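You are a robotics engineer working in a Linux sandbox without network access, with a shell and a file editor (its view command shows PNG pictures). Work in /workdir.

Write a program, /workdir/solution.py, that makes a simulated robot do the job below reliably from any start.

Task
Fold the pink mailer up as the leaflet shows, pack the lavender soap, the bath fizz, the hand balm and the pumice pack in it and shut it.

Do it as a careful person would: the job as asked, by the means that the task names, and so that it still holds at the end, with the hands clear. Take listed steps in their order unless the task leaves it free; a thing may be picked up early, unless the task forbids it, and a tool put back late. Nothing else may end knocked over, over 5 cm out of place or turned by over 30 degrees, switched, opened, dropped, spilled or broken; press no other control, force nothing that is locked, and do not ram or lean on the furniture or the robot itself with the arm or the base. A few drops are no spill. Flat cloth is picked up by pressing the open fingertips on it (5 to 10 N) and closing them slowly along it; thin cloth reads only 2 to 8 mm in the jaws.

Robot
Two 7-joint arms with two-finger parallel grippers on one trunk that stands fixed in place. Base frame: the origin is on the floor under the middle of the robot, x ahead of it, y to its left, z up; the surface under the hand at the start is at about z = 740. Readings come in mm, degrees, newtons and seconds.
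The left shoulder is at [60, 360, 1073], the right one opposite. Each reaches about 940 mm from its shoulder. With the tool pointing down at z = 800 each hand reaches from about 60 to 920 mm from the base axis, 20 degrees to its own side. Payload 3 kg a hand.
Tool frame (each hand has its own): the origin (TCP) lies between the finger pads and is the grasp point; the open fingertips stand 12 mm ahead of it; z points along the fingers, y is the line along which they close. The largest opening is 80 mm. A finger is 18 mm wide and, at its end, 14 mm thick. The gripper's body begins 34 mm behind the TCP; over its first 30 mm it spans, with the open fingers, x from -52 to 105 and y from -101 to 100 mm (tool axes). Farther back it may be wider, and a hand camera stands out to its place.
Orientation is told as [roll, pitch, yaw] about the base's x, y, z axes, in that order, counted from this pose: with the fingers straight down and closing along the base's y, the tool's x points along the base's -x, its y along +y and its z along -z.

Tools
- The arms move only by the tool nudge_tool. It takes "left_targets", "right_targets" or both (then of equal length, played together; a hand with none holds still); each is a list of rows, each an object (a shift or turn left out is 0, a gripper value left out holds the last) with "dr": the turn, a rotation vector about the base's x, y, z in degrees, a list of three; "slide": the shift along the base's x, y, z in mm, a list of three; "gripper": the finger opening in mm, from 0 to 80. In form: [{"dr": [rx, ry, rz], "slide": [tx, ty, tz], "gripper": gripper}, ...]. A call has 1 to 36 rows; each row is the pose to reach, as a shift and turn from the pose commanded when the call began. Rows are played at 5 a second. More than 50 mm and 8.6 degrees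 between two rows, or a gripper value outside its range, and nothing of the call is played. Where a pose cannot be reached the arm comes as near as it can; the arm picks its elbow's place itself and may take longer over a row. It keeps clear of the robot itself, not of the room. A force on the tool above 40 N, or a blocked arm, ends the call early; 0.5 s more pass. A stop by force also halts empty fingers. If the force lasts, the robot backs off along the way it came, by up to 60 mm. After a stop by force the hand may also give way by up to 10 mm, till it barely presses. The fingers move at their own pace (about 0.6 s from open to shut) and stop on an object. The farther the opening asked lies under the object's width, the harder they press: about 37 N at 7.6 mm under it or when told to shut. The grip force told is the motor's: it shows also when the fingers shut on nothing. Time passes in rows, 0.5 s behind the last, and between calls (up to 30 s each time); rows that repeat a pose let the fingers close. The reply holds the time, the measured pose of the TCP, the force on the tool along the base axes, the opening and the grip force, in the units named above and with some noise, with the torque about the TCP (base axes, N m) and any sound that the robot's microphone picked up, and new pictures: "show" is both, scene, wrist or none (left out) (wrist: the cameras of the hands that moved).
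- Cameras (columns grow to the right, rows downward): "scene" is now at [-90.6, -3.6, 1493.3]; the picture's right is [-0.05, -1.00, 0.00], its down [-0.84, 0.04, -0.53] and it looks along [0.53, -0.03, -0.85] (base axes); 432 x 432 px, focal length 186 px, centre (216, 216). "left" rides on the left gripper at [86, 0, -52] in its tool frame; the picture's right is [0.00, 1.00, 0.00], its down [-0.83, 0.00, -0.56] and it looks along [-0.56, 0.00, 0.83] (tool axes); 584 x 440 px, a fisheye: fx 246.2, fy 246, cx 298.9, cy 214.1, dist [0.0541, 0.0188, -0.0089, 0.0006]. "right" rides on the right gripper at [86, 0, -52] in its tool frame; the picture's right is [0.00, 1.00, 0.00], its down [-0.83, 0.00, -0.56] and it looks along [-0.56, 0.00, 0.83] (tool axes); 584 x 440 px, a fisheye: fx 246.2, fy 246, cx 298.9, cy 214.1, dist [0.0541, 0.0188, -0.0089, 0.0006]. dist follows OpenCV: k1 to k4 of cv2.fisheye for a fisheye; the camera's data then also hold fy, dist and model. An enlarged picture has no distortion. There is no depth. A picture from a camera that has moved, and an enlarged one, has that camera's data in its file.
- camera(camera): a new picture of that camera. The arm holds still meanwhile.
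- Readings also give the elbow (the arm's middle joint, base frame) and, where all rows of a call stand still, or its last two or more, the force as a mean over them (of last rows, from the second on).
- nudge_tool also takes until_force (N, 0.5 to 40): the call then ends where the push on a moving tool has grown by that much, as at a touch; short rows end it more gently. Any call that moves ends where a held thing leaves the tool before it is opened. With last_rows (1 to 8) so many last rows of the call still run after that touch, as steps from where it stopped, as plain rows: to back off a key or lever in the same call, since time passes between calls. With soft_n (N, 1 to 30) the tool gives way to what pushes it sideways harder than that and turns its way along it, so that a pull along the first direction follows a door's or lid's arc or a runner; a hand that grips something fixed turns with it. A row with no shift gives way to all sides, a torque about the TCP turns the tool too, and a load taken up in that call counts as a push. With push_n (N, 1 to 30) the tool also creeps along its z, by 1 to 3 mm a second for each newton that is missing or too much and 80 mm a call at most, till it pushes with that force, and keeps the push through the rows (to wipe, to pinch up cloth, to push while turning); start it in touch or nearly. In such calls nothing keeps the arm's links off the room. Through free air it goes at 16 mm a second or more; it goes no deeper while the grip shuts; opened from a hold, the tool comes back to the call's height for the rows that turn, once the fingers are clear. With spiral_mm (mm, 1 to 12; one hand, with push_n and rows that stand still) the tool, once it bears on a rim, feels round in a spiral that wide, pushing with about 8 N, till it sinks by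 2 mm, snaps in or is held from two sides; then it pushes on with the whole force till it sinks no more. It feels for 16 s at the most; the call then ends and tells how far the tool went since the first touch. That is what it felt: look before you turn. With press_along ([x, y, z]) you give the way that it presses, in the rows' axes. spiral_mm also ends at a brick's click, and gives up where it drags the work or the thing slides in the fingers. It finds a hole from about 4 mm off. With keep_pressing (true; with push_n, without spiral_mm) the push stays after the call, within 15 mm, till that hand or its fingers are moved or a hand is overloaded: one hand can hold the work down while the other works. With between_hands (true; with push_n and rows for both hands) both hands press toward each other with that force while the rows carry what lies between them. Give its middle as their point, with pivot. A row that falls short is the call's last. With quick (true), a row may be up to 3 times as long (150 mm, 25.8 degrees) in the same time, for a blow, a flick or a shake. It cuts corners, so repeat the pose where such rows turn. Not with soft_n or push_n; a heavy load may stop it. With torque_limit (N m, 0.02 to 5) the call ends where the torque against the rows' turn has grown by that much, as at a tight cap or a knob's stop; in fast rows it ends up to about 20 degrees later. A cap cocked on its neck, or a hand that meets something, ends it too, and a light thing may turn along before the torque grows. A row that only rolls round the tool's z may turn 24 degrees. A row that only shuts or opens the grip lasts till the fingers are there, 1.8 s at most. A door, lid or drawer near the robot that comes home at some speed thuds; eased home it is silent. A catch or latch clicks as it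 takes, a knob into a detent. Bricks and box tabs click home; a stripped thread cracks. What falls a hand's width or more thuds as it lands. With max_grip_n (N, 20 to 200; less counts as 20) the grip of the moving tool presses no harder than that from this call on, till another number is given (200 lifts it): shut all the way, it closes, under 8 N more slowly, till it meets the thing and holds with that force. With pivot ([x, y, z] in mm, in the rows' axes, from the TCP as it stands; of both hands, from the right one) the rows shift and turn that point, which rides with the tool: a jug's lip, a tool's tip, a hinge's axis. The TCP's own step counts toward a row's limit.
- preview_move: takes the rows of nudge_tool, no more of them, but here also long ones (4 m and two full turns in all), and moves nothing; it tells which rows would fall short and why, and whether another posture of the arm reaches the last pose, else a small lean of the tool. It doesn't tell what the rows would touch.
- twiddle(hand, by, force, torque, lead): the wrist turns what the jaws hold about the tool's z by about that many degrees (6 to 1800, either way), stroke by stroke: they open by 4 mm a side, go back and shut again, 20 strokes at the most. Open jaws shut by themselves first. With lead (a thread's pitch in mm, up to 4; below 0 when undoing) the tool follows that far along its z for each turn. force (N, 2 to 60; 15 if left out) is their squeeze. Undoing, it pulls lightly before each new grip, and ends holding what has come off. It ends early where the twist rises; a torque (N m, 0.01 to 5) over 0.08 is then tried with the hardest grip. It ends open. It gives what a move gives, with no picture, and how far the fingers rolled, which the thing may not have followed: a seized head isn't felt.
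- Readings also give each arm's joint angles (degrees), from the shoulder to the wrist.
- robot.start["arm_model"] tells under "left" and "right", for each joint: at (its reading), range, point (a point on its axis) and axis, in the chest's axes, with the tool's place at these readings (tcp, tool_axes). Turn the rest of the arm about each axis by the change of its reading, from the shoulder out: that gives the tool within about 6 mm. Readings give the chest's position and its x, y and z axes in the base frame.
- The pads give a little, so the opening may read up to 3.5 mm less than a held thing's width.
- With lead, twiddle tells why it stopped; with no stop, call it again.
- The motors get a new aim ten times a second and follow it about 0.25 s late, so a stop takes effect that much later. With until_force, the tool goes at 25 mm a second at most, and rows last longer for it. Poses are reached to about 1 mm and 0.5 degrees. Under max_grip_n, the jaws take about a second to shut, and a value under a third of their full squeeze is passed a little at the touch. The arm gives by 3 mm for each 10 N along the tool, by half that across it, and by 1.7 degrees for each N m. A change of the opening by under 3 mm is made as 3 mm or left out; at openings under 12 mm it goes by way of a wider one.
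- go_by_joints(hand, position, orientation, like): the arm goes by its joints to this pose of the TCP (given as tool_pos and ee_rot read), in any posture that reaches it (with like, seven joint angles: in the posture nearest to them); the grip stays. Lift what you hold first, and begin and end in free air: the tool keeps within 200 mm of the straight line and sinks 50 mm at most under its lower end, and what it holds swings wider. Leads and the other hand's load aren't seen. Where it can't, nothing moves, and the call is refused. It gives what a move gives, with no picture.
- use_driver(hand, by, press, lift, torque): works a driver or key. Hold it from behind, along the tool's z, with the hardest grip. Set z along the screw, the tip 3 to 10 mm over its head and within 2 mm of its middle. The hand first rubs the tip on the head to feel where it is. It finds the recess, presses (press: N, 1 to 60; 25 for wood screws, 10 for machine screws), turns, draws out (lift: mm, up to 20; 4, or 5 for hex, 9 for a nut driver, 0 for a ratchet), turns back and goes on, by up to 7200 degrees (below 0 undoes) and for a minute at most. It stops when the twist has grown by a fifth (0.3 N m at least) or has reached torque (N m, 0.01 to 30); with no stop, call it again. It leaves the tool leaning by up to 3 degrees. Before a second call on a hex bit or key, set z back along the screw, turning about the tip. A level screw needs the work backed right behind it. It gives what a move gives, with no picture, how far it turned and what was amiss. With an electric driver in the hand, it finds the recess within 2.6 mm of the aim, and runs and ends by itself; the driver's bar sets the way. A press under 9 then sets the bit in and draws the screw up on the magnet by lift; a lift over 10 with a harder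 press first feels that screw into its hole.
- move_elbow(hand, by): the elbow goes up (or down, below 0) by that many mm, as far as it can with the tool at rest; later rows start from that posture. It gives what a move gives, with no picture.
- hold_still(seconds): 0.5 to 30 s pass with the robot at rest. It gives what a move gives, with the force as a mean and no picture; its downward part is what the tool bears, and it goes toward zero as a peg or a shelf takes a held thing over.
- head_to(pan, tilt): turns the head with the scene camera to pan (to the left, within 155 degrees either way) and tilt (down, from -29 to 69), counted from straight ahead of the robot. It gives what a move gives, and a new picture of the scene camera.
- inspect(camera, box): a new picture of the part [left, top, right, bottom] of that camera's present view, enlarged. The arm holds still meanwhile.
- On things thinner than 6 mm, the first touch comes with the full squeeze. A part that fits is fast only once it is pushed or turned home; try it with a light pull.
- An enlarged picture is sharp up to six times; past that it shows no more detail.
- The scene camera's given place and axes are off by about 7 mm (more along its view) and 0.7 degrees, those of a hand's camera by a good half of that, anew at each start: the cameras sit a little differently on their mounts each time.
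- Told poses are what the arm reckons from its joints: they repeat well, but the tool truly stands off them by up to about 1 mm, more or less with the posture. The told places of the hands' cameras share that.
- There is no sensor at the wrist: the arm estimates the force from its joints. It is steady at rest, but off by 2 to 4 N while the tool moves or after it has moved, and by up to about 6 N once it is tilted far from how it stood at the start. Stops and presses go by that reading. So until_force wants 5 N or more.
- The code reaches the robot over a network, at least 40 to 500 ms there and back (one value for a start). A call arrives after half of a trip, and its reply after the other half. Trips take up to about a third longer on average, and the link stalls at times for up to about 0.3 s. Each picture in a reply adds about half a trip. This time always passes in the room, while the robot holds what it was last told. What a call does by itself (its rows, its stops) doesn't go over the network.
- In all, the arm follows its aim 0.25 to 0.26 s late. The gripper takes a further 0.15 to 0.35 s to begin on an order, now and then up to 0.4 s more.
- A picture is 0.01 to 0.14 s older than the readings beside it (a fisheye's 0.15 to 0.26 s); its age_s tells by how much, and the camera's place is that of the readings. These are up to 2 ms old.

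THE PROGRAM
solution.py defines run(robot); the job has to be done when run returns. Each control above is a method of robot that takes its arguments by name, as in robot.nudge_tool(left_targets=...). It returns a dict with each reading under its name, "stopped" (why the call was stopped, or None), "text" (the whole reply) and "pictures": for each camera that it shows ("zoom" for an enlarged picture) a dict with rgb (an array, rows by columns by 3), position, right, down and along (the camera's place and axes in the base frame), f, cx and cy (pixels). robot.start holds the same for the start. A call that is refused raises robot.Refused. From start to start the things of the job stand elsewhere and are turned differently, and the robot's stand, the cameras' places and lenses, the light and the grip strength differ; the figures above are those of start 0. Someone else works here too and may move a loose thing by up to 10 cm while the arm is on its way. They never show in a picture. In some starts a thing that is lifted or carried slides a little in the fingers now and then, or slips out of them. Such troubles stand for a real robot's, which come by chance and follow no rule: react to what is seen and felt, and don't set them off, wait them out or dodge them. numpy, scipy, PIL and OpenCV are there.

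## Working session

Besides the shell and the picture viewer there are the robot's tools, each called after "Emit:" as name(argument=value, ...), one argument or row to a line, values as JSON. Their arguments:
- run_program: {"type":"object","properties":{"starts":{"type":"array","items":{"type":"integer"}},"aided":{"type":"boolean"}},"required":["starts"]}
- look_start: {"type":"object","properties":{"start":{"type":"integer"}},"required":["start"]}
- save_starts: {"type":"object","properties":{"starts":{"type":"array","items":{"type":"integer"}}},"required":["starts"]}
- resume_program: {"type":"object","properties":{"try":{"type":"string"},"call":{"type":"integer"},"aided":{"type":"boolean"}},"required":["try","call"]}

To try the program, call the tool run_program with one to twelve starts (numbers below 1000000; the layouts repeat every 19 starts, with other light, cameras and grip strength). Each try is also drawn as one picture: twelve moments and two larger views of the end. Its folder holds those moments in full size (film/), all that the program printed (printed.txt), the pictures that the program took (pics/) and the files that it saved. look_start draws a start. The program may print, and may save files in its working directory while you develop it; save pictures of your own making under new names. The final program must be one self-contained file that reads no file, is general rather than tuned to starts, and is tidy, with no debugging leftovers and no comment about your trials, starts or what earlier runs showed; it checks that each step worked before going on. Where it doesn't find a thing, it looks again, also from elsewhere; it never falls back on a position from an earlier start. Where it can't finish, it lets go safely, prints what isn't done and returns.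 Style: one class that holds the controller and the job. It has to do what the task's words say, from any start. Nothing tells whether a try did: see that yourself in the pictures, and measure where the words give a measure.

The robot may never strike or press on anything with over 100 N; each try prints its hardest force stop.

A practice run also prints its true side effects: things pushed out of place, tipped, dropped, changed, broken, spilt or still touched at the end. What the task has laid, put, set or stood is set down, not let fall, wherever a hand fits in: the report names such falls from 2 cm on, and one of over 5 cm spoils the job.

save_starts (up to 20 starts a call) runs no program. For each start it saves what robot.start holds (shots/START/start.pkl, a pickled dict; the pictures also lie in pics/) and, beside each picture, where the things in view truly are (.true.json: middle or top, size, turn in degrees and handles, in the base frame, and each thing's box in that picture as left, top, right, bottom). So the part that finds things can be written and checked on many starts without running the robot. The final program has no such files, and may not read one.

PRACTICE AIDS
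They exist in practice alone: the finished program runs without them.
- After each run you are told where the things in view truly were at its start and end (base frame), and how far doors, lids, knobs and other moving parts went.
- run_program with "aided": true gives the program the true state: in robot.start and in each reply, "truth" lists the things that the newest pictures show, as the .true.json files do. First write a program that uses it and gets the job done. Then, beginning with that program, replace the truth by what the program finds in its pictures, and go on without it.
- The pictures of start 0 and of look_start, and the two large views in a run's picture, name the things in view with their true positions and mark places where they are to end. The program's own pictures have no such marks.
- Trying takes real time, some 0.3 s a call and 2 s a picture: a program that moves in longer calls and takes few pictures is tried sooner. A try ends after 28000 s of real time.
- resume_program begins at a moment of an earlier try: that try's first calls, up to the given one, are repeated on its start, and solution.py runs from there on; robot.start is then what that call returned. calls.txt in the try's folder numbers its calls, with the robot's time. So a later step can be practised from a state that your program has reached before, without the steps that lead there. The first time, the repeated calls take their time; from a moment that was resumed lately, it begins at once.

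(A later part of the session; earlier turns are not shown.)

```bash
cd /workdir; cat dev/job.py
```

```text
ITEMS={'lavender soap':(70,44),'bath fizz':(62,40),'hand balm':(72,30),'pumice pack':(60,36)}
MX,MY=np.diag([-1.,1,1,1]),np.diag([1.,-1,1,1])
OTHER={'left':'right','right':'left'}
def wrap(a): return (a+180)%360-180
def down(x,y,z,yaw=0): return T((x,y,740+z+12),rot('z',yaw)@R0)
def yface(x,y,z,t): return hand((x,y,z),(0,sd(t),-cd(t)),cam=(-1,0,0),off=(0,14,12))
def xface(x,y,z,t,way=1,off=(-7.5,0,11.5)): return hand((x,y,z),(0,way*sd(t),-cd(t)),cam=(0,-way,0),off=off)
import itertools
class Job(Dev):
    m=1; saved=[]
    def W(s,P): return (s.W(P[0]),P[1]) if isinstance(P,tuple) else s.B@(P if s.m>0 else MX@P@MY)
    def mv(s,h,P,grip=None,**kw): return s.go(h,[s.W(p) for p in P] if isinstance(P,list) else s.W(P),grip,**kw)
    def both(s,paths,grip=None,**kw): return s.play({h:[s.W(p) for p in v] for h,v in paths.items()},grip,**kw)
    def unW(s,P):
        L=np.linalg.inv(s.B)@P; return L if s.m>0 else MX@L@MY
    def lc(s,h): return s.unW(s.cmd[h])
    def loc(s,h): return s.unW(s.pose(h))
    def log(s,tag,h=None,off=(0,0,12)):
        A=s.angles(); m=s.truth().get('pink mailer',{})
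        t='' if h is None else ' %s tip %s F %s w%.0f'%(h[0],s.tip(h,off).round().astype(int),((s.B[:3,:3].T@s.force(h))*[s.m,1,1]).round().astype(int),s.last[h+'_width'])
        c=(np.linalg.inv(s.B)@[*m['centre'],1])[:3].round().astype(int) if m else ''
        print(tag+t,'box',c,'%.0f'%wrap(m['yaw']-s.yaw()) if m else '',' '.join(('%s=%.1f' if kv[0][1:] in ('iw','wt') else '%s=%.0f')%kv for kv in sorted(A.items()) if abs(kv[1])>1.5))
    def yaw(s): return np.degrees(np.arctan2(s.B[1,0],s.B[0,0]))
    def frame(s,r=None):
        t=s.truth(r); m=t['pink mailer']; c=np.array(m['centre'][:2]); yaws=[]
        for n,a in (('front wall',0),('back wall',0),('lid',0),('left outer wall',90),('right outer wall',90),('left wall top',90),('right wall top',90)):
            if n in t: ax=t[n]['axis']; yaws.append((np.degrees(np.arctan2(ax[1],ax[0]))+a-m['yaw']+90)%180-90)
        yaw=m['yaw']+(np.clip(np.mean(yaws),-.5,.5) if yaws else 0); R=rot('z',yaw); cs=[c]
        for n,p in {'back wall':(0,51.6),'front wall':(0,-51.6),'left outer wall':(-98.3,0),'right outer wall':(98.3,0)}.items():
            if n in t: cs.append(t[n]['pivot'][:2]-R[:2,:2]@p)
        s.B=T([*np.mean(cs,0),740],R); return s.B
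    def find(s,tag='',**kw):
        s.check(tag,**kw); s.frame(s.seen)
    def zoom(s,c,half):
        pic=s.scene; uv=project(pic,c); k=np.linalg.norm(project(pic,c+half*np.array(pic['right']))-uv)
        return s.robot.inspect(camera='scene',box=[int(max(uv[0]-k,0)),int(max(uv[1]-k,0)),int(min(uv[0]+k,432)),int(min(uv[1]+k,432))])
    def check(s,tag,half=230,at=(0,30,40),cams=('left','right')):
        rs=[s.zoom((s.B@[*at,1])[:3],half)]+[s.robot.camera(camera=c) for c in cams]
        t={}
        for r in rs: t.update({x['name']:x for x in r.get('truth',[])})
        s.seen={'truth':list(t.values())}; s.A=s.angles(s.seen); m=t.get('pink mailer',{})
        s.saved.append(dict(tag=tag,time=s.last['time'],B=s.B,m=s.m,truth=t,pics={c:r['pictures'][k] for r,c in zip(rs,('scene',)+cams) for k in r['pictures']},
                            hands={h:(s.pose(h),s.last[h+'_width']) for h in OTHER}))
        pickle.dump(s.saved[-1],open('c%02d_%s.pkl'%(len(s.saved),tag.replace(' ','_')),'wb'))
        print('#',tag,'t=%.0f'%s.last['time'],m.get('centre'),m.get('yaw'),m.get('tilt'),' '.join('%s=%.0f'%kv for kv in sorted(s.A.items()) if abs(kv[1])>1.5))
    def survey(s):
        pic=s.scene; xs,ys=np.arange(150,1050,4.),np.arange(-600,600,4.)
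        uv=project(pic,np.stack([*np.meshgrid(xs,ys,indexing='ij'),np.full((len(xs),len(ys)),740.)],-1)).astype(np.float32)
        c=np.log(cv2.remap(pic['rgb'],uv[...,0],uv[...,1],cv2.INTER_LINEAR)+4.); c=np.stack([c[...,0]-c[...,1],c[...,2]-c[...,1],c[...,1]],-1)
        mid=c[70:125,25:-25].reshape(-1,3); ref=np.median(mid,0); ref=np.median(mid[mid[:,1]<ref[1]+.03],0); c-=ref
        table=(np.hypot(c[...,0],c[...,1])<.09)&(c[...,2]>-.45); white=(c[...,0]<.06)&(c[...,1]>.07)&(c[...,1]<.35)&(c[...,2]>-.25)
        s.edge=xs[np.argmax(np.convolve(table[:,50:-50].mean(1)>.3,np.ones(8),'valid')==8)]
        best=0
        for a in range(-30,31,2):
            M=cv2.getRotationMatrix2D((150,160),a,1); w,t,ok=(cv2.blur(cv2.warpAffine(k.astype(np.float32),M,k.shape[::-1]),b) for k,b in ((white,(101,5)),(table,(101,5)),(np.outer((xs>s.edge+330)&(xs<s.edge+680),abs(ys)<250),(1,1))))
            score=w[5:]*(t[:-5]+.5-w[:-5])*ok[5:]; r,q=np.unravel_index(score.argmax(),score.shape)
            if score[r,q]>best:
                best=score[r,q]; e=cv2.invertAffineTransform(M)@[[q-54,q+54],[r+2.5,r+2.5],[1,1]]; s.foot=np.c_[150+4*e[1],-600+4*e[0]]
        print('edge',s.edge,'foot',s.foot.round().tolist(),round(best,2))
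    def room(s,P):
        a,b=s.foot; u=unit(b-a); d=np.asarray(P)[...,:2]-a; along=d@u
        ahead=d@[-u[1],u[0]]; side=np.maximum(-along,along-np.linalg.norm(b-a))
        return np.where((ahead>0)&(side>0),np.hypot(ahead,side),np.maximum(ahead,side))
    def grasp(s,h,x,y,yaw,size):
        side=1 if h=='left' else -1; options=[]
        for k in range(4):
            a=wrap(yaw+90*k+side*50)-side*50; pts=np.array([(-115,0),(55,0),(28,103),(28,-103),(-28,103),(-28,-103)])@rot('z',a)[:2,:2].T+(x,y)
            if -170<a*side<72: options.append((min(s.room(pts).min(),15)-abs(a+side*20)/40-14*(k%2),a,size[1-k%2]))
        return max(options)[1:]
    def rest(s,h): return down(430,330 if h=='left' else -330,280)
    def home(s,hands=OTHER):
        s.play({h:[s.rest(h)] for h in hands})
        for h in hands:
            q=s.last[h+'_joint angles']
            if abs(q[2])>30:
                t=s.last['time']; s.last=s.robot.go_by_joints(hand=h,position=s.rest(h)[:3,3].tolist(),orientation=[0,0,0],like=[5,-25,0,148,0,57,5]); s.cmd[h]=s.rest(h)
                print('tidied',h,q,s.last[h+'_joint angles'],'%.1f s'%(s.last['time']-t),(s.pose(h)-s.rest(h))[:3,3].round(1))
    def park(s,t):
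        for h,side,names in (('left',1,list(ITEMS)[:2]),('right',-1,list(ITEMS)[2:])):
            for n in names:
                x,y,_=t[n]['centre']; yaw,w=s.grasp(h,x,y,t[n]['yaw'],ITEMS[n])
                if abs(y)>400: continue
                spots=[(px,side*470) for px in max(s.edge+75,420)+np.array([0,95,190,285])]
                px,py=next(p for p in spots if all(np.hypot(*(np.array(t[k]['centre'][:2])-p))>92 for k in names if k!=n))
                s.go(h,[down(min(x,600),y,130,yaw),down(x,y,90,yaw)],grip=min(w+18,80))
                if n in ('bath fizz','hand balm'): s.check('item',cams=(h,))
                s.go(h,[down(x,y,30,yaw),down(x,y,6,yaw)])
                s.go(h,s.cmd[h],grip=0,max_grip_n=20); w=s.last[h+'_width']; a=0 if w<50 else -side*90
                s.go(h,[down(x,y,36,yaw),down(min(x,px+50),(y+py)/2,36,(yaw+a)/2),down(px,py,36,a),down(px,py,15,a),down(px,py,6.5,a)])
                s.go(h,s.cmd[h],grip=min(w+18,80),max_grip_n=200); s.go(h,down(px,py,90,a)); t[n]['centre']=[px,py,749]; print('parked',n,w,round(yaw))
    def route(s):
        start=np.array([*s.B[:2,3],s.yaw()]); best=None
        rim=np.array([(sx*x,y) for sx in (1,-1) for x,y in ((224,9),(221,47),(143,92),(137,188),(84,245),(66,263),(20,263),(143,-92),(118,-106),(50,-109),(160,150))],float)
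        for m in (1,-1):
            spin=wrap(90-90*m-start[2])
            if abs(spin)>125: continue
            for gx,dx,dy,f in itertools.product(max(s.edge+135,455)+np.array([0,-20,-40,-55]),(0,-30,-60,-90,30),(0,-60,60),(.5,.2,.8,0)):
                goal=np.array([gx,-70*m,start[2]+spin]); mid=(start+goal)/2+[dx,dy,(f-.5)*spin]
                path=np.r_[np.linspace(start,mid,7)[1:],np.linspace(mid,goal,7)[1:]]; c,n=cd(path[:,2:]),sd(path[:,2:])
                P=np.stack([path[:,:1]+c*rim[:,0]-n*rim[:,1],path[:,1:2]+n*rim[:,0]+c*rim[:,1]],-1)
                clear=np.minimum(s.room(P).min(1),P[...,0].min(1)-160); support=(path[:,0]-45*n[:,0]-s.edge).min()
                score=np.minimum(clear,30).min()+np.minimum(clear,30).mean()+min(support,80)*.5-abs(spin)*.15-(abs(dx)+abs(dy)+abs(f-.5)*100+max(s.edge+135,455)-gx)*.03
                if best is None or score>best[0]: best=score,m,path,clear.min(),support
        print('route m',best[1],best[2][[5,-1]].round().tolist(),'clear %.0f support %.0f'%best[3:])
        return best[1],np.r_[[start],best[2]]
    def drag(s,path):
        Bs=[T((x,y,740),rot('z',a)) for x,y,a in path]
        side=np.sign(sd(np.mean(path[[0,-1],2]))); sides={'left':side,'right':-side}
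        def P(h,B,z,gap=1.5):
            N=np.array([[.502*sides[h],.865],[.839*sides[h],-.544]])
            c=np.linalg.solve(N,np.array([151.2,30.3])+gap+np.abs(N@B[:2,:2].T)@[9,14])
            return down(*(B@[*c,0,1])[:2],z)
        s.play({h:[P(h,Bs[0],130,8)] for h in sides},{'left':0,'right':0}); s.check('notch')
        s.play({h:[P(h,Bs[0],10,8)] for h in sides})
        s.play({h:[P(h,Bs[0],1,8),P(h,Bs[0],1,8),P(h,Bs[0],1)] for h in sides},mm=3)
        s.play({h:[P(h,B,1) for B in Bs[1:]] for h in sides},mm=14); s.rep()
        s.play({h:[P(h,Bs[-1],1,5),P(h,Bs[-1],30,8),P(h,Bs[-1],170,8)] for h in sides}); s.B=Bs[-1]; s.find('dragged')
    def front(s,F,K):
        X=-28; off=(0,14,12)
        hold=lambda y,z: xface(-10,y,z,26,-1,(0,0,12))
        s.both({K:[hold(190,170)],F:[xface(X,-130,170,10)]},{F:0,K:80}); s.check('calib')
        s.both({K:[hold(70,90),hold(70,14)],F:[yface(X,-140,90,3),yface(X,-118,14,0)]})
        s.press(K,7); B0=s.B; shift=lambda y: setattr(s,'B',B0@T((0,y,0)))
        def P(a,out=0):
            r=np.interp(a,[0,25,58],[156,153,143])+out; z=.3+r*sd(a)
            return yface(X,51.6-r*cd(a),z,min(1.8*(z-.3),20+.45*z,52))
        s.mv(F,[yface(X,-114,1.5,0),yface(X,-113,.3,0),P(0),P(0)],mm=4); s.log('0',F,off)
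        s.mv(F,[P(a) for a in np.arange(0,5.1,.5)]+[P(a) for a in np.arange(6,28.1,1.5)]+[P(a) for a in range(31,59,3)],mm=8); s.log('58',F,off)
        s.mv(F,[P(a,(58-a)*.4) for a in range(53,22,-5)]+[yface(X,-150,70,30)]); shift(5); s.log('off',F,off)
        s.mv(F,[xface(X,-150,70,20),xface(X,-130,27,35),xface(X,-82,27,35)]); s.log('under',F)
        Q=lambda a: xface(X,51.6-134*cd(a),134*sd(a),min(55,25+a*.9))
        s.mv(F,[Q(a) for a in range(15,56,5)]); s.log('55',F)
        s.mv(F,[Q(a) for a in range(50,19,-5)]); s.log('20',F)
        s.mv(K,[hold(70,14),hold(70,50),hold(3,60)],mm=10); shift(8); s.log('unheld',F)
        def Q(a,r=47): return xface(X,-51.6-r*cd(a)-1.4*sd(a),1.4+r*sd(a)-1.4*cd(a),38)
        s.both({K:[hold(4,20),hold(5,-1)],F:[Q(50,44),Q(45,44)]},mm=4); s.log('reheld',K); s.find('reheld')
        s.mv(F,[Q(a) for a in range(45,141,10)]+[Q(139)],mm=12); s.log('139',F)
        s.sh(F,(0,0,-25),until_force=14,mm=2); s.log('pressed',F)
        s.sh(F,(0,0,-8),mm=3); s.log('pressed',F)
        s.mv(K,[hold(14,20),hold(60,100),hold(200,130)]); s.B=s.B@T((0,2,0)); s.log('free',F)
    def back(s,F,K):
        X=-15; Q=lambda y,z,t: xface(X,y,z,t,-1)
        def A(a,r=47): return Q(51.6+r*cd(a)+1.4*sd(a),1.4+r*sd(a)-1.4*cd(a),np.interp(a,[75,140],[47,36]))
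        s.mv(K,[Q(300,130,30),Q(295,42,38),Q(240,42,40)],grip=0); s.log('under',K)
        s.mv(K,[Q(222,88,50),Q(190,134,56),Q(160,162,60),Q(124,178,62)],mm=15); s.log('up',K)
        s.mv(K,[Q(92,105,60),A(72)],mm=15); s.log('72',K)
        s.mv(K,[A(a) for a in range(80,121,8)]); s.log('120',K)
        s.mv(K,[A(a) for a in (126,132,139)]); s.log('139',K)
        s.sh(K,(0,0,-25),until_force=14,mm=2); s.log('pressed',K)
        s.sh(K,(0,0,-12),mm=3); s.last=s.robot.hold_still(seconds=5); s.log('pressed',K)
        s.mv(K,[A(a) for a in range(140,69,-10)]+[Q(130,70,47),Q(200,120,30)]); s.log('released',F)
        Q=lambda a,r=47: xface(-28,-51.6-r*cd(a)-1.4*sd(a),1.4+r*sd(a)-1.4*cd(a),38)
        s.mv(F,[Q(a) for a in range(140,69,-10)]+[xface(-28,-110,100,20),xface(0,-210,170,10)]); s.log('released',F)
    def wall(s,z,x=-70): return hand((x,-51.6,z),cam=(-1,0,0))
    def take(s,H):
        s.mv(H,[s.wall(230,-190),T((0,-10,0))@s.wall(190,-150)],grip=36); s.find('walls')
        y=-45/np.tan(np.radians(s.A.get('fw',85)))
        s.mv(H,[T((0,y-10,0))@s.wall(120),T((0,y,0))@s.wall(80),T((0,y,0))@s.wall(28)])
        s.mv(H,s.lc(H),grip=0,max_grip_n=200); s.log('took',H); s.B=s.B@T((0,y,0))
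    def carry(s,H,goal):
        s.mv(H,s.wall(48)); s.B=goal; s.mv(H,[s.wall(48),s.wall(35),s.wall(27)]); s.log('carried',H)
    def one(s,x,y,z,t=0): return hand((x,y,z),(0,sd(t),-cd(t)),off=(0,47,12))
    def low(s,x,y,z=26,gap=0): return hand((x,y-gap/2,z),(-cd(30),0,-sd(30)),cam=(0,0,1)),gap
    def sweep(s,way,z,t,angles):
        out=[]
        for e,r in angles:
            n=np.array([-sd(e),cd(e)]); c=np.array([94.9+r*cd(e),r*sd(e)])-n*1.4-np.clip(n*4,-1,1)*[7,9]
            out.append(s.one(c[0],way*(51.6-c[1]),z,t))
        return out
    GO=[(e,36) for e in range(0,106,15)]+[(120,30),(135,26),(150,28),(160,35),(166,43)]
    BACK=[(e,38) for e in range(155,70,-20)]
    def front_ear(s,S):
        s.mv(S,[s.one(131,-80,150),s.one(131,-80,22)],grip=80)
        s.mv(S,s.sweep(-1,22,0,s.GO),mm=12); s.log('fe',S,(0,47,12))
        s.mv(S,s.sweep(-1,22,0,s.BACK)+[s.one(135,-25,22),s.one(150,-25,100)],mm=25); s.log('fe rest',S,(0,47,12))
    def back_ear(s,S):
        low=s.low
        s.mv(S,[low(200,62,70,80),low(190,62,26,80),low(130,62,26,80)]); s.log('low',S)
        s.mv(S,[low(128,42,26,80),low(120,25,26,60),low(106,19,26,44),low(92,18,26,40)],mm=12); s.log('be',S)
        s.mv(S,[low(135,18,26,40),low(190,18,70,40),s.one(150,10,120,10)]); s.log('be rest',S)
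    
    def back_ear2(s,S,dwell=3):
        z,t=26,20; off=(0,47,12)
        s.mv(S,[s.one(146,18,90,t),s.one(146,22,z,t)],grip=80)
        s.mv(S,s.sweep(1,z,t,[(55,34),(75,33),(90,32),(105,31),(120,31),(135,32),(150,34)]),mm=12); s.log('be2',S,off)
        s.last=s.robot.hold_still(seconds=dwell); s.log('dwelt')
        s.mv(S,s.sweep(1,z,t,[(e,33) for e in (130,110,90,72)])+[s.one(135,18,z,t),s.one(150,10,100,t)],mm=25); s.log('be2 rest',S,off)
    def corner(s,bw,lid,out=0,press=0):
        return T((0,0,-press))@s.about((0,51.6,1.4),'x',bw)@s.about((0,109.4,1.4),'x',lid)@hand((-72-out*cd(37),195+out*sd(37),1.4),(cd(37),-sd(37),0),cam=(-sd(37),-cd(37),0))
    def take_lid(s,H,bw,lid):
        s.mv(H,[s.wall(170,-150),s.corner(bw,lid,70),s.corner(bw,lid,15),s.corner(bw,lid)],grip=56)
        s.mv(H,s.lc(H),grip=0); s.log('lid taken',H)
        s.mv(H,[s.corner(90,5),s.corner(90,5),s.corner(90,5,0,3),s.corner(90,-4,0,3)],mm=15); s.log('lid set',H)
    def about(s,p,axis,deg): return T(p)@T(R=rot(axis,deg))@T(-np.array(p,float))
    def hold(s,z=27,fw=90,x=-70): return s.about((0,-51.6,1.4),'x',90-fw)@s.wall(z,x)
    def side(s,x,z,t=0,gap=0,c=14,y=-10): return hand((x,y,z),(-sd(t),0,-cd(t)),off=(0,gap/2+c,12)),gap
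    def under(s,H,S,edge,a=15):
        P=s.lc(H); up=lambda a: T((0,0,a*.4))@s.about((-edge,0,0),'y',-a)@P
        s.both({H:[up(a),up(a)],S:[s.side(250,120,45),s.side(240,54,45)]}); s.log('tilt',S,(0,14,12))
        s.mv(S,[s.side(196,54,45)]); s.log('under',S,(0,14,12))
        s.both({H:[up(a) for a in (10,5,0)],S:[s.side(196,57,45),s.side(190,62,45),s.side(178,66,42)]},mm=15); s.log('down',S,(0,14,12))
    def roll(s,S,H=None):
        s.mv(S,[s.side(149,88,25,0),s.side(116,97,8,0),s.side(100,96,0,26),s.side(82,92,0,50)],mm=14); s.log('roll',S,(0,39,12))
        s.mv(S,[s.side(55,76,0,50),s.side(55,46,0,50,0)],mm=14); s.log('roll',S,(0,25,12))
        if H: s.mv(H,[s.corner(90,4),s.corner(90,4,0,2)]); s.log('leant')
        s.mv(S,[s.side(62,31,0,40,0),s.side(74,22,0,27,0)],mm=7); s.log('roll',S)
    def latch(s,S):
        P=lambda x,z,g=0: (hand((x,-10,z)),g)
        s.clicks=0
        s.mv(S,[P(93,15,26),P(93,15.5,10),P(94,16.5),P(95,17.5),P(95,17.5)],mm=3,max_grip_n=200); s.log('pinch',S)
        for k in range(4):
            s.mv(S,[P(95,10),P(95,10)],mm=2.5); s.log('load',S)
            s.mv(S,[P(95,10,16)]*3)
            s.mv(S,[P(95,9,16),P(95,9,16)],mm=2.5); s.log('seat',S)
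            if s.clicks and s.tip(S)[2]<15.6: break
            s.mv(S,[P(95,17,16),P(95,17),P(95,17.5),P(95,18),P(95,18)],mm=4); s.log('again',S)
        s.mv(S,[P(95,17,30),P(95,25,30),P(95,75,30),(hand((100,-25,110)),30)]); s.check('latched')
    def pack(s):
        s.m=1
        for n,h,X,z in (('lavender soap','left',-34,16),('bath fizz','left',34,16),('hand balm','right',-34,29),('pumice pack','right',34,29)):
            side=1 if h=='left' else -1
            for attempt in range(3):
                t=s.truth(s.robot.camera(camera='scene' if attempt==0 else h))
                x,y,_=t[n]['centre']; yaw,w=s.grasp(h,x,y,t[n]['yaw'],ITEMS[n])
                s.go(h,[down(x,y,110,yaw),down(x,y,30,yaw),down(x,y,7,yaw)],grip=w+18)
                s.go(h,s.cmd[h],grip=0,max_grip_n=20); w=s.last[h+'_width']
                P=lambda x,y,z: s.B@hand((x,y,z))
                if s.go(h,[down(x,y,34,yaw),P(-side*250,-25,34),P(-side*150,-22,36),P(-side*140,-20,78),P(X,-14,78),P(X,-5,z+14)]): break
                s.go(h,T((0,0,50))@s.cmd[h],grip=60); s.home([h]); s.check('slipped')
            s.go(h,[P(X,-4,z)],mm=5,until_force=8)
            s.go(h,s.cmd[h],grip=w+7,max_grip_n=200); s.log('packed %s %.0f'%(n,w),h)
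            s.go(h,[P(X,-6,z+15),P(X,-20,85),P(-side*200,-25,100)]); s.check('packed one',170,cams=(h,))
            if X>0: s.home([h])
    def wing(s,S,grip=0):
        P=lambda x,c,z=108: hand((x,51.6-c,z),(-cd(20),0,-sd(20)),cam=(0,0,-1))
        s.mv(S,[P(200,-38,150),P(150,-38),P(115,-38)],grip=32)
        s.mv(S,[P(115,0),P(104,10),P(88,11),P(58,11)],mm=14); s.log('wing',S)
        s.mv(S,[(P(58,6),20),(P(58,1.5+grip/4),grip),P(58,1.5+grip/4),P(58,1.5+grip/4)]); s.log('wing',S)
    def unwing(s,S):
        P=lambda x,c,z=108: hand((x,51.6-c,z),(-cd(20),0,-sd(20)),cam=(0,0,-1))
        s.mv(S,[(P(58,6),32),P(60,11),P(80,11),P(104,11),P(150,11,130),P(190,11,190)]); s.log('unwing',S)
    def tuck(s,S):
        def P(e,r=42): 
            n=np.array([-cd(e),-sd(e)]); c=np.array([51.6-r*sd(e),159.1+r*cd(e)])-1.4*n
            return hand((-10,c[0]+9*np.clip(cd(e)*5,-1,1),c[1]))
        s.mv(S,[hand((-150,40,250)),hand((-10,85,245)),hand((-10,75,200))],grip=0)
        s.mv(S,[P(e) for e in range(0,106,15)]+[P(112)],mm=15); s.log('tuck',S)
        s.mv(S,[P(e) for e in (95,75,55)]+[hand((-10,25,240))]); s.log('tuck rest',S)
    def shut(s,F,K):
        back=lambda y,z: hand((25,y,z),cam=(0,1,0))
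        front=lambda y,z,t=40: hand((-15,y,z),(0,sd(t),-cd(t)),off=(-9,0,12))
        s.both({K:[back(130,230),back(125,85)],F:[front(-120,200),front(-110,110)]},{K:80,F:0}); s.check('ready')
        s.mv(K,[back(85,78),back(66,60),back(63,40)],mm=15); s.check('pushed',150)
        s.mv(F,[front(-70,103),front(-55,100),front(-44,98)],mm=10); s.log('bend',F)
        s.both({K:[back(63,32)],F:[front(-38,90)]},mm=5); s.log('bend',F); s.check('bent',130)
        s.both({K:[back(63,22)],F:[front(-43,74)]},mm=5); s.log('in',F)
        s.mv(F,[front(-75,90),front(-70,130,25),front(-30,110,25),front(-30,80,25)]); s.check('over',130)
        s.both({K:[back(70,60),back(100,160)],F:[front(-32,70,25),front(-33,62,25)]},mm=15); s.log('down',F)
        s.sh(F,(0,0,-15),until_force=15,mm=2); s.log('home',F); s.last=s.robot.hold_still(seconds=4)
        s.sh(F,(0,-40,100)); s.check('end',130); s.play({h:[s.rest(h)] for h in OTHER}); s.check('end',130)
```

```bash
cd /workdir; cat dev/r.py; cat dev/tail.py; echo ------; tail -n 90 runs/055_start0/solution.py; echo -----; cat dev/mock.py; cat dev/sheet.py
```

```text
def run(robot):
    b=Job(robot); L,R='left','right'
    b.scene=robot.camera(camera='scene')['pictures']['scene']; b.B=T((471,0,740),rot('z',-90)); b.foot=np.array([(720,-150),(720,250.)])
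    b.home(); b.find('tray',half=170)
    b.pack(); b.find('packed',half=170); lid=b.A.get('lid',-3)
    b.mv(L,[b.wall(200,-150),b.corner(89,lid,70),b.corner(89,lid,15),b.corner(89,lid)],grip=56); b.mv(L,b.lc(L),grip=0); b.mv(L,b.corner(90,0)); b.log('lid',L)
    b.wing(R); b.check('wing',170)
    b.mv(L,b.lc(L),grip=56); b.mv(L,[b.corner(90,0,70),b.wall(200,-190)])
    b.m=-1; b.wing(L,8); b.last=robot.hold_still(seconds=2); b.unwing(L); b.m=1; b.check('wing rest',170)
    b.tuck(L); b.unwing(R); b.find('flaps',half=170,at=(0,30,100))
    b.shut(L,R)
_run=run
def run(robot):
    try: _run(robot)
    except RuntimeError as e: print('ABORT',e)
------
    def roll(s,S,H=None):
        s.mv(S,[s.side(149,88,25,0),s.side(116,97,8,0),s.side(100,96,0,26),s.side(82,92,0,50)],mm=14); s.log('roll',S,(0,39,12))
        s.mv(S,[s.side(55,76,0,50),s.side(55,46,0,50,0)],mm=14); s.log('roll',S,(0,25,12))
        if H: s.mv(H,[s.corner(90,4),s.corner(90,4,0,2)]); s.log('leant')
        s.mv(S,[s.side(62,31,0,40,0),s.side(74,22,0,27,0)],mm=7); s.log('roll',S)
    def latch(s,S):
        P=lambda x,z,g=0: (hand((x,-10,z)),g)
        s.clicks=0
        s.mv(S,[P(93,15,26),P(93,15.5,10),P(94,16.5),P(95,17.5),P(95,17.5)],mm=3,max_grip_n=200); s.log('pinch',S)
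        for k in range(4):
            s.mv(S,[P(95,10),P(95,10)],mm=2.5); s.log('load',S)
            s.mv(S,[P(95,10,16)]*3)
            s.mv(S,[P(95,9,16),P(95,9,16)],mm=2.5); s.log('seat',S)
            if s.clicks and s.tip(S)[2]<15.6: break
            s.mv(S,[P(95,17,16),P(95,17),P(95,17.5),P(95,18),P(95,18)],mm=4); s.log('again',S)
        s.mv(S,[P(95,17,30),P(95,25,30),P(95,75,30),(hand((100,-25,110)),30)]); s.check('latched')
    def pack(s):
        t=s.truth(s.robot.camera(camera='scene')); s.m=1
        for n,h,X,z in (('lavender soap','left',-34,16),('bath fizz','left',34,16),('hand balm','right',-34,29),('pumice pack','right',34,29)):
            side=1 if h=='left' else -1
            x,y,_=t[n]['centre']; yaw,w=s.grasp(h,x,y,t[n]['yaw'],ITEMS[n])
            s.go(h,[down(x,y,110,yaw),down(x,y,30,yaw),down(x,y,7,yaw)],grip=w+18)
            s.go(h,s.cmd[h],grip=0,max_grip_n=20); w=s.last[h+'_width']
            P=lambda x,y,z: s.B@hand((x,y,z))
            s.go(h,[down(x,y,36,yaw),P(-side*260,-25,36),P(-side*215,-22,50),P(-side*170,-20,82),P(X,-14,82)])
            if X<0: s.check('carried')
            s.go(h,[P(X,-5,z+14),P(X,-4,z)],mm=20)
            s.go(h,s.cmd[h],grip=w+7,max_grip_n=200); s.log('packed %s %.0f'%(n,w),h)
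            s.go(h,[P(X,-6,z+15),P(X,-20,85),P(-side*200,-25,100)]+([s.rest(h)] if X>0 else []))
    def wing(s,S,grip=0):
        P=lambda x,c,z=108: hand((x,51.6-c,z),(-cd(20),0,-sd(20)),cam=(0,0,-1))
        s.mv(S,[P(200,-38,150),P(150,-38),P(115,-38)],grip=32)
        s.mv(S,[P(115,0),P(104,10),P(88,11),P(58,11)],mm=14); s.log('wing',S)
        s.mv(S,[(P(58,6),20),(P(58,1.5+grip/4),grip),P(58,1.5+grip/4),P(58,1.5+grip/4)]); s.log('wing',S)
    def unwing(s,S):
        P=lambda x,c,z=108: hand((x,51.6-c,z),(-cd(20),0,-sd(20)),cam=(0,0,-1))
        s.mv(S,[(P(58,6),32),P(60,11),P(80,11),P(104,11),P(150,11,130),P(190,11,190)]); s.log('unwing',S)
    def tuck(s,S):
        def P(e,r=42): 
            n=np.array([-cd(e),-sd(e)]); c=np.array([51.6-r*sd(e),159.1+r*cd(e)])-1.4*n
            return hand((-10,c[0]+9*np.clip(cd(e)*5,-1,1),c[1]))
        s.mv(S,[hand((-150,40,250)),hand((-10,85,245)),hand((-10,75,200))],grip=0)
        s.mv(S,[P(e) for e in range(0,106,15)]+[P(112)],mm=15); s.log('tuck',S)
        s.mv(S,[P(e) for e in (95,75,55)]+[hand((-10,25,240))]); s.log('tuck rest',S)
    def shut(s,F,K):
        back=lambda y,z: hand((25,y,z),cam=(0,1,0))
        front=lambda y,z,t=40: hand((-15,y,z),(0,sd(t),-cd(t)),off=(-9,0,12))
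        s.both({K:[back(130,230),back(125,85)],F:[front(-120,200),front(-110,110)]},{K:80,F:0}); s.check('ready')
        s.mv(K,[back(85,78),back(66,60),back(63,40)],mm=15); s.check('pushed',150)
        s.mv(F,[front(-70,103),front(-55,100),front(-44,98)],mm=10); s.log('bend',F)
        s.both({K:[back(63,32)],F:[front(-38,90)]},mm=5); s.log('bend',F); s.check('bent',130)
        s.both({K:[back(63,22)],F:[front(-43,74)]},mm=5); s.log('in',F)
        s.mv(F,[front(-75,90),front(-70,130,25),front(-30,110,25),front(-30,80,25)]); s.check('over',130)
        s.both({K:[back(70,60),back(100,160)],F:[front(-32,70,25),front(-33,62,25)]},mm=15); s.log('down',F)
        s.sh(F,(0,0,-15),until_force=15,mm=2); s.log('home',F); s.last=s.robot.hold_still(seconds=4)
        s.sh(F,(0,-40,100)); s.check('end',130); s.play({h:[s.rest(h)] for h in OTHER}); s.check('end',130)

def need(ok,what):
    if not ok: raise RuntimeError(what)
def run(robot):
    b=Job(robot); L,R='left','right'
    if robot.start.get('time',999)<5:
        b.play({h:[b.rest(h)] for h in OTHER}); r=robot.head_to(pan=0,tilt=52); b.scene=r['pictures']['scene']; b.survey(); b.frame(r); t=b.truth(r)
        b.check('start',300); t.update(b.truth(b.seen)); b.frame({'truth':list(t.values())}); b.check('startl',260,at=(np.linalg.inv(b.B)@[580,330,740,1])[:3],cams=()); b.check('startr',260,at=(np.linalg.inv(b.B)@[580,-330,740,1])[:3],cams=())
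        b.park(t); b.find('parked',half=300); m,path=b.route(); b.drag(path); b.m=m; K,F=(L,R) if m>0 else (R,L)
        b.front(F,K); b.back(F,K); b.take(K)
        x=float(np.clip(470,b.edge+90,470+min(b.room(np.array([(680,-110),(680,0),(680,110)])).min(),0)))
        b.go(F,b.rest(F)); b.carry(K,T((x,0,740),rot('z',-90))); b.find('carried'); s='r' if m>0 else 'l'
        b.front_ear(F); b.mv(K,b.lc(K),grip=40); b.mv(K,b.wall(110)); b.find('front ear')
        b.take_lid(K,b.A.get('bw',73),b.A.get('lid',-9)); b.find('lid set')
        b.back_ear(F); b.back_ear2(F); b.find('ears')
        b.under(K,F,143); b.roll(F,K); b.latch(F); need(b.A.get(s+'wt',90)>78,'latch 1')
    else:
        b.scene=robot.camera(camera='scene')['pictures']['scene']; b.B=T((471,0,740),rot('z',-90)); m=1; K,F=L,R; b.foot=np.array([(720,-150),(720,250.)])
    b.mv(K,b.corner(90,-1)); b.mv(K,b.lc(K),grip=56); b.mv(K,[b.corner(90,-1,70),b.wall(190,-170)]); b.m=-m; b.find('side 1')
    b.mv(F,[T((0,-25,0))@b.hold(130,87),b.hold(70,87),b.hold(27,87)],grip=30); b.mv(F,b.lc(F),grip=0); b.log('took',F); b.find('took')
    b.front_ear(K); b.back_ear(K); b.back_ear2(K); b.find('ears')
    b.under(F,K,100,17); b.roll(K); b.latch(K); need(b.A.get(('l' if m>0 else 'r')+'wt',90)>78,'latch 2')
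    b.mv(F,b.lc(F),grip=30); b.mv(F,b.hold(120)); b.play({h:[b.rest(h)] for h in OTHER}); b.m=1; b.find('tray',half=170)
    b.pack(); b.find('packed',half=170); lid=b.A.get('lid',0)
    b.mv(L,[b.wall(200,-150),b.corner(89,lid,70),b.corner(89,lid,15),b.corner(89,lid)],grip=56); b.mv(L,b.lc(L),grip=0); b.mv(L,b.corner(90,0)); b.log('lid',L)
    b.wing(R); b.check('wing')
    b.mv(L,b.lc(L),grip=56); b.mv(L,[b.corner(90,0,70),b.wall(200,-190)])
    b.m=-1; b.wing(L,8); b.last=robot.hold_still(seconds=2); b.unwing(L); b.m=1; b.check('wing rest')
    b.tuck(L); b.unwing(R); b.find('flaps',half=170,at=(0,30,100))
    b.shut(L,R)
_run=run
def run(robot):
    try: _run(robot)
    except RuntimeError as e: print('ABORT',e)
-----
"""Dry run of solution.py: kinematic only; checks row limits and counts time."""
import sys,pickle,runpy,copy,json,numpy as np,io,contextlib
from scipy.spatial.transform import Rotation as Rot
R0=np.diag([-1.,1,-1])
class Refused(Exception): pass
class Mock:
    Refused=Refused
    def __init__(s,yaw=-90,c=(470,0)):
        s.start=pickle.load(open('shots/11/start.pkl','rb')); s.t=0; s.calls=0
        s.start['truth']=[dict(name='pink mailer',centre=[*c,741],yaw=yaw,tilt=0)]+[dict(name=n,centre=[x,y,749],yaw=0) for n,x,y in (('lavender soap',480,470),('bath fizz',570,470),('hand balm',480,-470),('pumice pack',570,-420))]
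        s.r=dict(s.start); s.r['stopped']=None; s.r['text']='time'
    def out(s): s.calls+=1; s.r['time']=s.t; return dict(s.r)
    def nudge_tool(s,**k):
        n=0; f=3 if k.get('quick') else 1
        for h in ('left','right'):
            rows=k.get(h+'_targets')
            if not rows: continue
            assert 1<=len(rows)<=36; n=len(rows); p,R=np.zeros(3),Rot.identity()
            for i,r in enumerate(rows):
                q,Q=np.array(r['slide']),Rot.from_rotvec(r['dr'],degrees=True)
                if np.linalg.norm(q-p)>50*f or np.degrees((Q*R.inv()).magnitude())>8.6*f: raise Refused('row %d %s %s'%(i,q-p,np.degrees((Q*R.inv()).magnitude())))
                p,R=q,Q
                if 'gripper' in r: assert 0<=r['gripper']<=80; s.r[h+'_width']=max(r['gripper'],3)
            s.r[h+'_tool_pos']=(s.r[h+'_tool_pos']+p).round(2).tolist()
            s.r[h+'_ee_rot']=(R*Rot.from_euler('xyz',s.r[h+'_ee_rot'],degrees=True)).as_euler('xyz',degrees=True).tolist()
        s.t+=.2*n+.8; return s.out()
    def camera(s,camera): s.t+=.5; return dict(s.out(),pictures={camera:s.start['pictures'][camera]})
    def inspect(s,camera,box): s.t+=.5; return dict(s.out(),pictures={'zoom':s.start['pictures'][camera]})
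    def head_to(s,**k): return s.camera('scene')
    def hold_still(s,seconds): s.t+=seconds; return s.out()
    def __getattr__(s,n): return lambda **k: s.out()
m=Mock(*map(float,sys.argv[1:2])); m.start['time']=float(sys.argv[2]) if len(sys.argv)>2 else 0
buf=io.StringIO()
with contextlib.redirect_stdout(buf): runpy.run_path('solution.py')['run'](m)
print('mock ok: %d calls, %.0f s'%(m.calls,m.t))
import sys,glob,cv2,numpy as np
d=sorted(glob.glob('runs/*'))[-1] if sys.argv[1]=='-' else glob.glob('runs/%s_*'%sys.argv[1])[0]
size=int(sys.argv[2]) if len(sys.argv)>2 else 400
cols=int(sys.argv[3]) if len(sys.argv)>3 else 4
fs=sorted(f for f in glob.glob(d+'/pics/*.png') if (len(sys.argv)>5 and any(k in f for k in sys.argv[5].split(','))) or (len(sys.argv)<6 and 'zoom' in f))
if len(sys.argv)>4: fs=eval('fs[%s]'%sys.argv[4])
ims=[]
for f in fs:
    im=cv2.imread(f); h,w=im.shape[:2]
    if w>h: im=im[:,(w-h)//2:(w+h)//2]
    im=cv2.resize(im,(size,size),interpolation=cv2.INTER_AREA); cv2.putText(im,f.split('/')[-1][:-4],(3,14),0,.5,(0,255,255),1); ims.append(im)
cols=min(cols,len(ims))
while len(ims)%cols: ims.append(ims[0]*0)
cv2.imwrite('pics/sheet.png',np.vstack([np.hstack(ims[i:i+cols]) for i in range(0,len(ims),cols)]))
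print(d,len(fs))
```

```bash
cd /workdir; ls runs | tail -20; ls pics | head -50; ls runs/056_start11; cat runs/056_start11/calls.txt | tail -60 | cut -c1-150; cat runs/056_start11/printed.txt | tail -40
```

```text
044_start11
045_start11
046_start11
047_start11
048_start11
049_start11
050_start11
051_start11
052_start11
053_start11
054_start11
055_start0
055_start1
055_start10
055_start13
055_start18
055_start2
055_start5
055_start8
056_start11
a.png
hands.png
leaf.png
rect.png
sheet.png
survey.png
top.png
top_s.png
c01_tray.pkl
c02_packed_one.pkl
c03_packed_one.pkl
c04_packed_one.pkl
c05_packed_one.pkl
c06_packed.pkl
c07_wing.pkl
c08_wing_rest.pkl
c09_flaps.pkl
c10_ready.pkl
c11_pushed.pkl
c12_bent.pkl
calls.txt
film
film.png
pics
printed.txt
solution.py
174 381.3 s nudge_tool
175 382.8 s nudge_tool
176 384.3 s nudge_tool
177 387.6 s nudge_tool
178 388.0 s inspect
179 388.5 s camera
180 389.0 s camera
181 392.6 s nudge_tool
182 394.4 s nudge_tool
183 398.8 s nudge_tool
184 400.5 s nudge_tool
185 402.5 s nudge_tool
186 405.3 s nudge_tool
187 405.7 s inspect
188 406.2 s camera
189 408.2 s nudge_tool
190 408.6 s inspect
191 409.0 s camera
192 409.6 s camera
193 415.9 s nudge_tool
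194 417.5 s nudge_tool
195 418.6 s nudge_tool
196 423.1 s nudge_tool
197 425.9 s nudge_tool
198 427.6 s nudge_tool
199 427.9 s inspect
200 428.4 s camera
201 428.9 s camera
202 430.7 s nudge_tool
203 433.5 s nudge_tool
204 436.8 s nudge_tool
205 439.6 s nudge_tool
206 441.4 s nudge_tool
207 444.2 s hold_still
208 446.7 s nudge_tool
209 447.0 s inspect
210 447.5 s camera
211 448.0 s camera
212 453.3 s nudge_tool
213 456.2 s nudge_tool
214 458.0 s nudge_tool
215 460.5 s nudge_tool
216 460.9 s inspect
217 461.4 s camera
218 462.0 s camera
219 468.0 s nudge_tool
220 468.3 s inspect
221 468.8 s camera
222 469.3 s camera
223 471.7 s nudge_tool
224 472.1 s inspect
225 472.6 s camera
226 473.2 s camera
227 476.0 s nudge_tool
228 477.3 s nudge_tool
229 477.6 s inspect
230 478.1 s camera
231 478.6 s camera
232 480.4 s nudge_tool
233 482.4 s nudge_tool
tidied left [-117.7, 48.2, 126.2, 150.6, -40.1, 68.6, 37.0] [4.5, -28.8, 0.2, 153.4, -0.2, 55.3, 4.6] 5.3 s [0.1 0.  0.3]
tidied right [-121.1, 45.3, 128.9, 151.0, -37.1, 66.4, 34.4] [4.4, -28.6, 0.2, 153.2, -0.1, 55.6, 4.7] 5.2 s [ 0.  -0.5  0.2]
# tray t=336 [469.0, 1.0, 741.0] -90.0 0 lfe=89 liw=89 low=90 lwt=91 rbe=89 rfe=89 riw=89 row=90 rwt=90
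packed lavender soap 44 l tip [-34  -4  16] F [0 0 0] w50 box [0 0 1] 0 bw=90 fw=89 lid=-3 liw=88.6 low=90 lwt=90.7 riw=89.1 row=90 rwt=90.2
# packed one t=352 [469.0, 1.0, 741.0] -90.0 0 bw=90 fw=89 lid=-3 liw=89 low=90 lwt=91 riw=89 rwt=90
packed bath fizz 39 l tip [34 -5 16] F [ 1 -1  1] w46 box [0 0 1] 0 bw=90 fw=89 lid=-3 liw=88.6 low=90 rbe=89 riw=89.1 row=90 rwt=90.2
# packed one t=369 [469.0, 1.0, 741.0] -90.0 0 bw=90 fw=89 lid=-3 liw=89 low=90 lwt=91 riw=89 rwt=90
packed hand balm 29 r tip [-34  -4  29] F [1 0 2] w36 box [0 0 1] 0 bw=90 fw=89 lid=-3 liw=88.6 low=90 lwt=90.7 riw=89.1 row=90 rwt=90.2
# packed one t=388 [469.0, 1.0, 741.0] -90.0 0 bw=90 fw=89 lid=-3 lwt=91 rbe=89 riw=89 row=90 rwt=90
packed pumice pack 35 r tip [35 -4 29] F [-1  2  0] w42 box [0 0 1] 0 bw=90 fw=89 lid=-3 liw=88.6 lwt=90.7 rbe=89 riw=89.1 row=90 rwt=90.2
# packed one t=405 [469.0, 1.0, 741.0] -90.0 0 bw=90 fw=89 lid=-3 lwt=91 rbe=89 riw=89 row=90 rwt=90
# packed t=408 [469.0, 1.0, 741.0] -90.0 0 lbe=89 lid=-3 liw=89 low=90 lwt=91 riw=89 row=90 rwt=90
lid l tip [-72  52 145] F [2 1 1] w3 box [1 0 2] 0 bw=90 fw=89 liw=88.6 low=90 lwt=90.7 rwt=90.2
wing r tip [ 58  40 109] F [ 1 -1  0] w32 box [0 1 2] 0 bw=90 liw=88.7 lwt=90.6 riw=89.1 rlw=142 row=90 rwt=90.1
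wing r tip [ 58  50 108] F [-2 -4  0] w7 box [0 1 2] 0 bw=90 liw=88.7 lwt=90.6 riw=89.2 rlw=172 row=90 rwt=90.1
# wing t=428 [470.0, 1.0, 742.0] -90.0 0 bw=90 liw=89 lwt=91 riw=89 rlw=172 row=90 rwt=90
wing l tip [ 60  41 108] F [ 4 -3  1] w31 box [-3 15  2] -9 liw=88.8 llw=172 low=90 lwt=90.5 riw=89.2 rlw=172 row=90 rwt=90.0
wing l tip [ 58  47 108] F [-1 -2  1] w8 box [-4 12  2] -8 liw=88.8 llw=171 low=90 lwt=90.5 riw=89.2 rlw=172 row=90 rwt=90.0
unwing l tip [191  41 190] F [-3  1  1] w32 box [-4  8  2] -6 bw=91 fw=90 llw=100 lwt=90.5 riw=89.3 rlw=172 row=90 rwt=90.0
# wing rest t=447 [477.0, 5.0, 742.0] -96.0 0 bw=91 fw=90 llw=100 lwt=90 rfe=89 riw=89 rlw=172 row=90 rwt=90
tuck l tip [-10   3 148] F [2 1 6] w0 box [-1  3  1] -1 bw=91 llw=100 lwt=90.5 rfe=89 riw=89.3 rlw=172 row=90 rwt=90.0 tf=108
tuck rest l tip [-11  25 240] F [-1  0  1] w0 box [-3  5  2] -3 bw=90 fw=90 llw=100 rfe=89 riw=89.3 rlw=172 row=90 rwt=90.0 tf=54
unwing r tip [190  41 190] F [-1  0 -1] w32 box [-3  5  1] -3 bw=90 lid=-3 llw=100 lwt=90.5 rfe=89 riw=89.3 rlw=104 row=90 rwt=90.0 tf=54
# flaps t=460 [474.0, 4.0, 741.0] -93.0 0 bw=90 lid=-3 llw=100 lwt=90 rfe=89 riw=89 rlw=104 row=90 rwt=90 tf=54
# ready t=468 [474.0, 4.0, 741.0] -93.0 0 bw=90 fw=90 lfe=89 lid=-3 llw=100 lwt=90 riw=89 rlw=104 row=90 rwt=90 tf=54
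# pushed t=472 [434.0, 7.0, 741.0] -98.0 0 bw=91 fw=90 liw=89 llw=100 lwt=90 riw=89 rlw=103 row=90 rwt=90 tf=54
bend l tip [-15 -51  93] F [2 0 1] w0 box [ -2 -41   2] -5 bw=91 fw=90 liw=88.8 llw=100 low=90 lwt=90.5 riw=89.3 rlw=103 rwt=90.0 tf=54
bend l tip [-15 -45  84] F [1 1 2] w0 box [ -2 -41   1] -5 bw=91 fw=90 liw=88.8 llw=100 low=90 lwt=90.5 riw=89.3 rlw=103 rwt=90.0 tf=54
# bent t=477 [433.0, 8.0, 741.0] -98.0 0 bw=91 fw=90 liw=89 llw=100 low=90 lwt=90 riw=89 rlw=103 rwt=90 tf=54
in l tip [-15 -50  68] F [2 0 2] w0 box [ -2 -41   1] -5 bw=91 fw=90 liw=88.8 llw=100 low=90 lwt=90.5 riw=89.3 rlw=103 rwt=90.0 tf=54
  note: left hand out of reach, approached as far as the arm can: row 4 (row 4: the arm would meet the other arm; short by 11.0 mm and 0.0 degrees)
 left [420.6, 22.1, 862.2] [0.0, -24.9, -2.9] err [0. 0. 0.] F [0.1, -1.2, 1.6] w 0.0
 right [534.9, -24.0, 774.5] [0.0, 0.0, 177.0] err [0. 0. 0.] F [-1.0, 0.4, 1.1] w 79.8
[115.8, 30.0, -58.7, 146.3, 42.9, 5.6, 18.5] [157.3, -61.9, -119.8, 113.0, -71.1, 54.0, -100.4]
ABORT short
```

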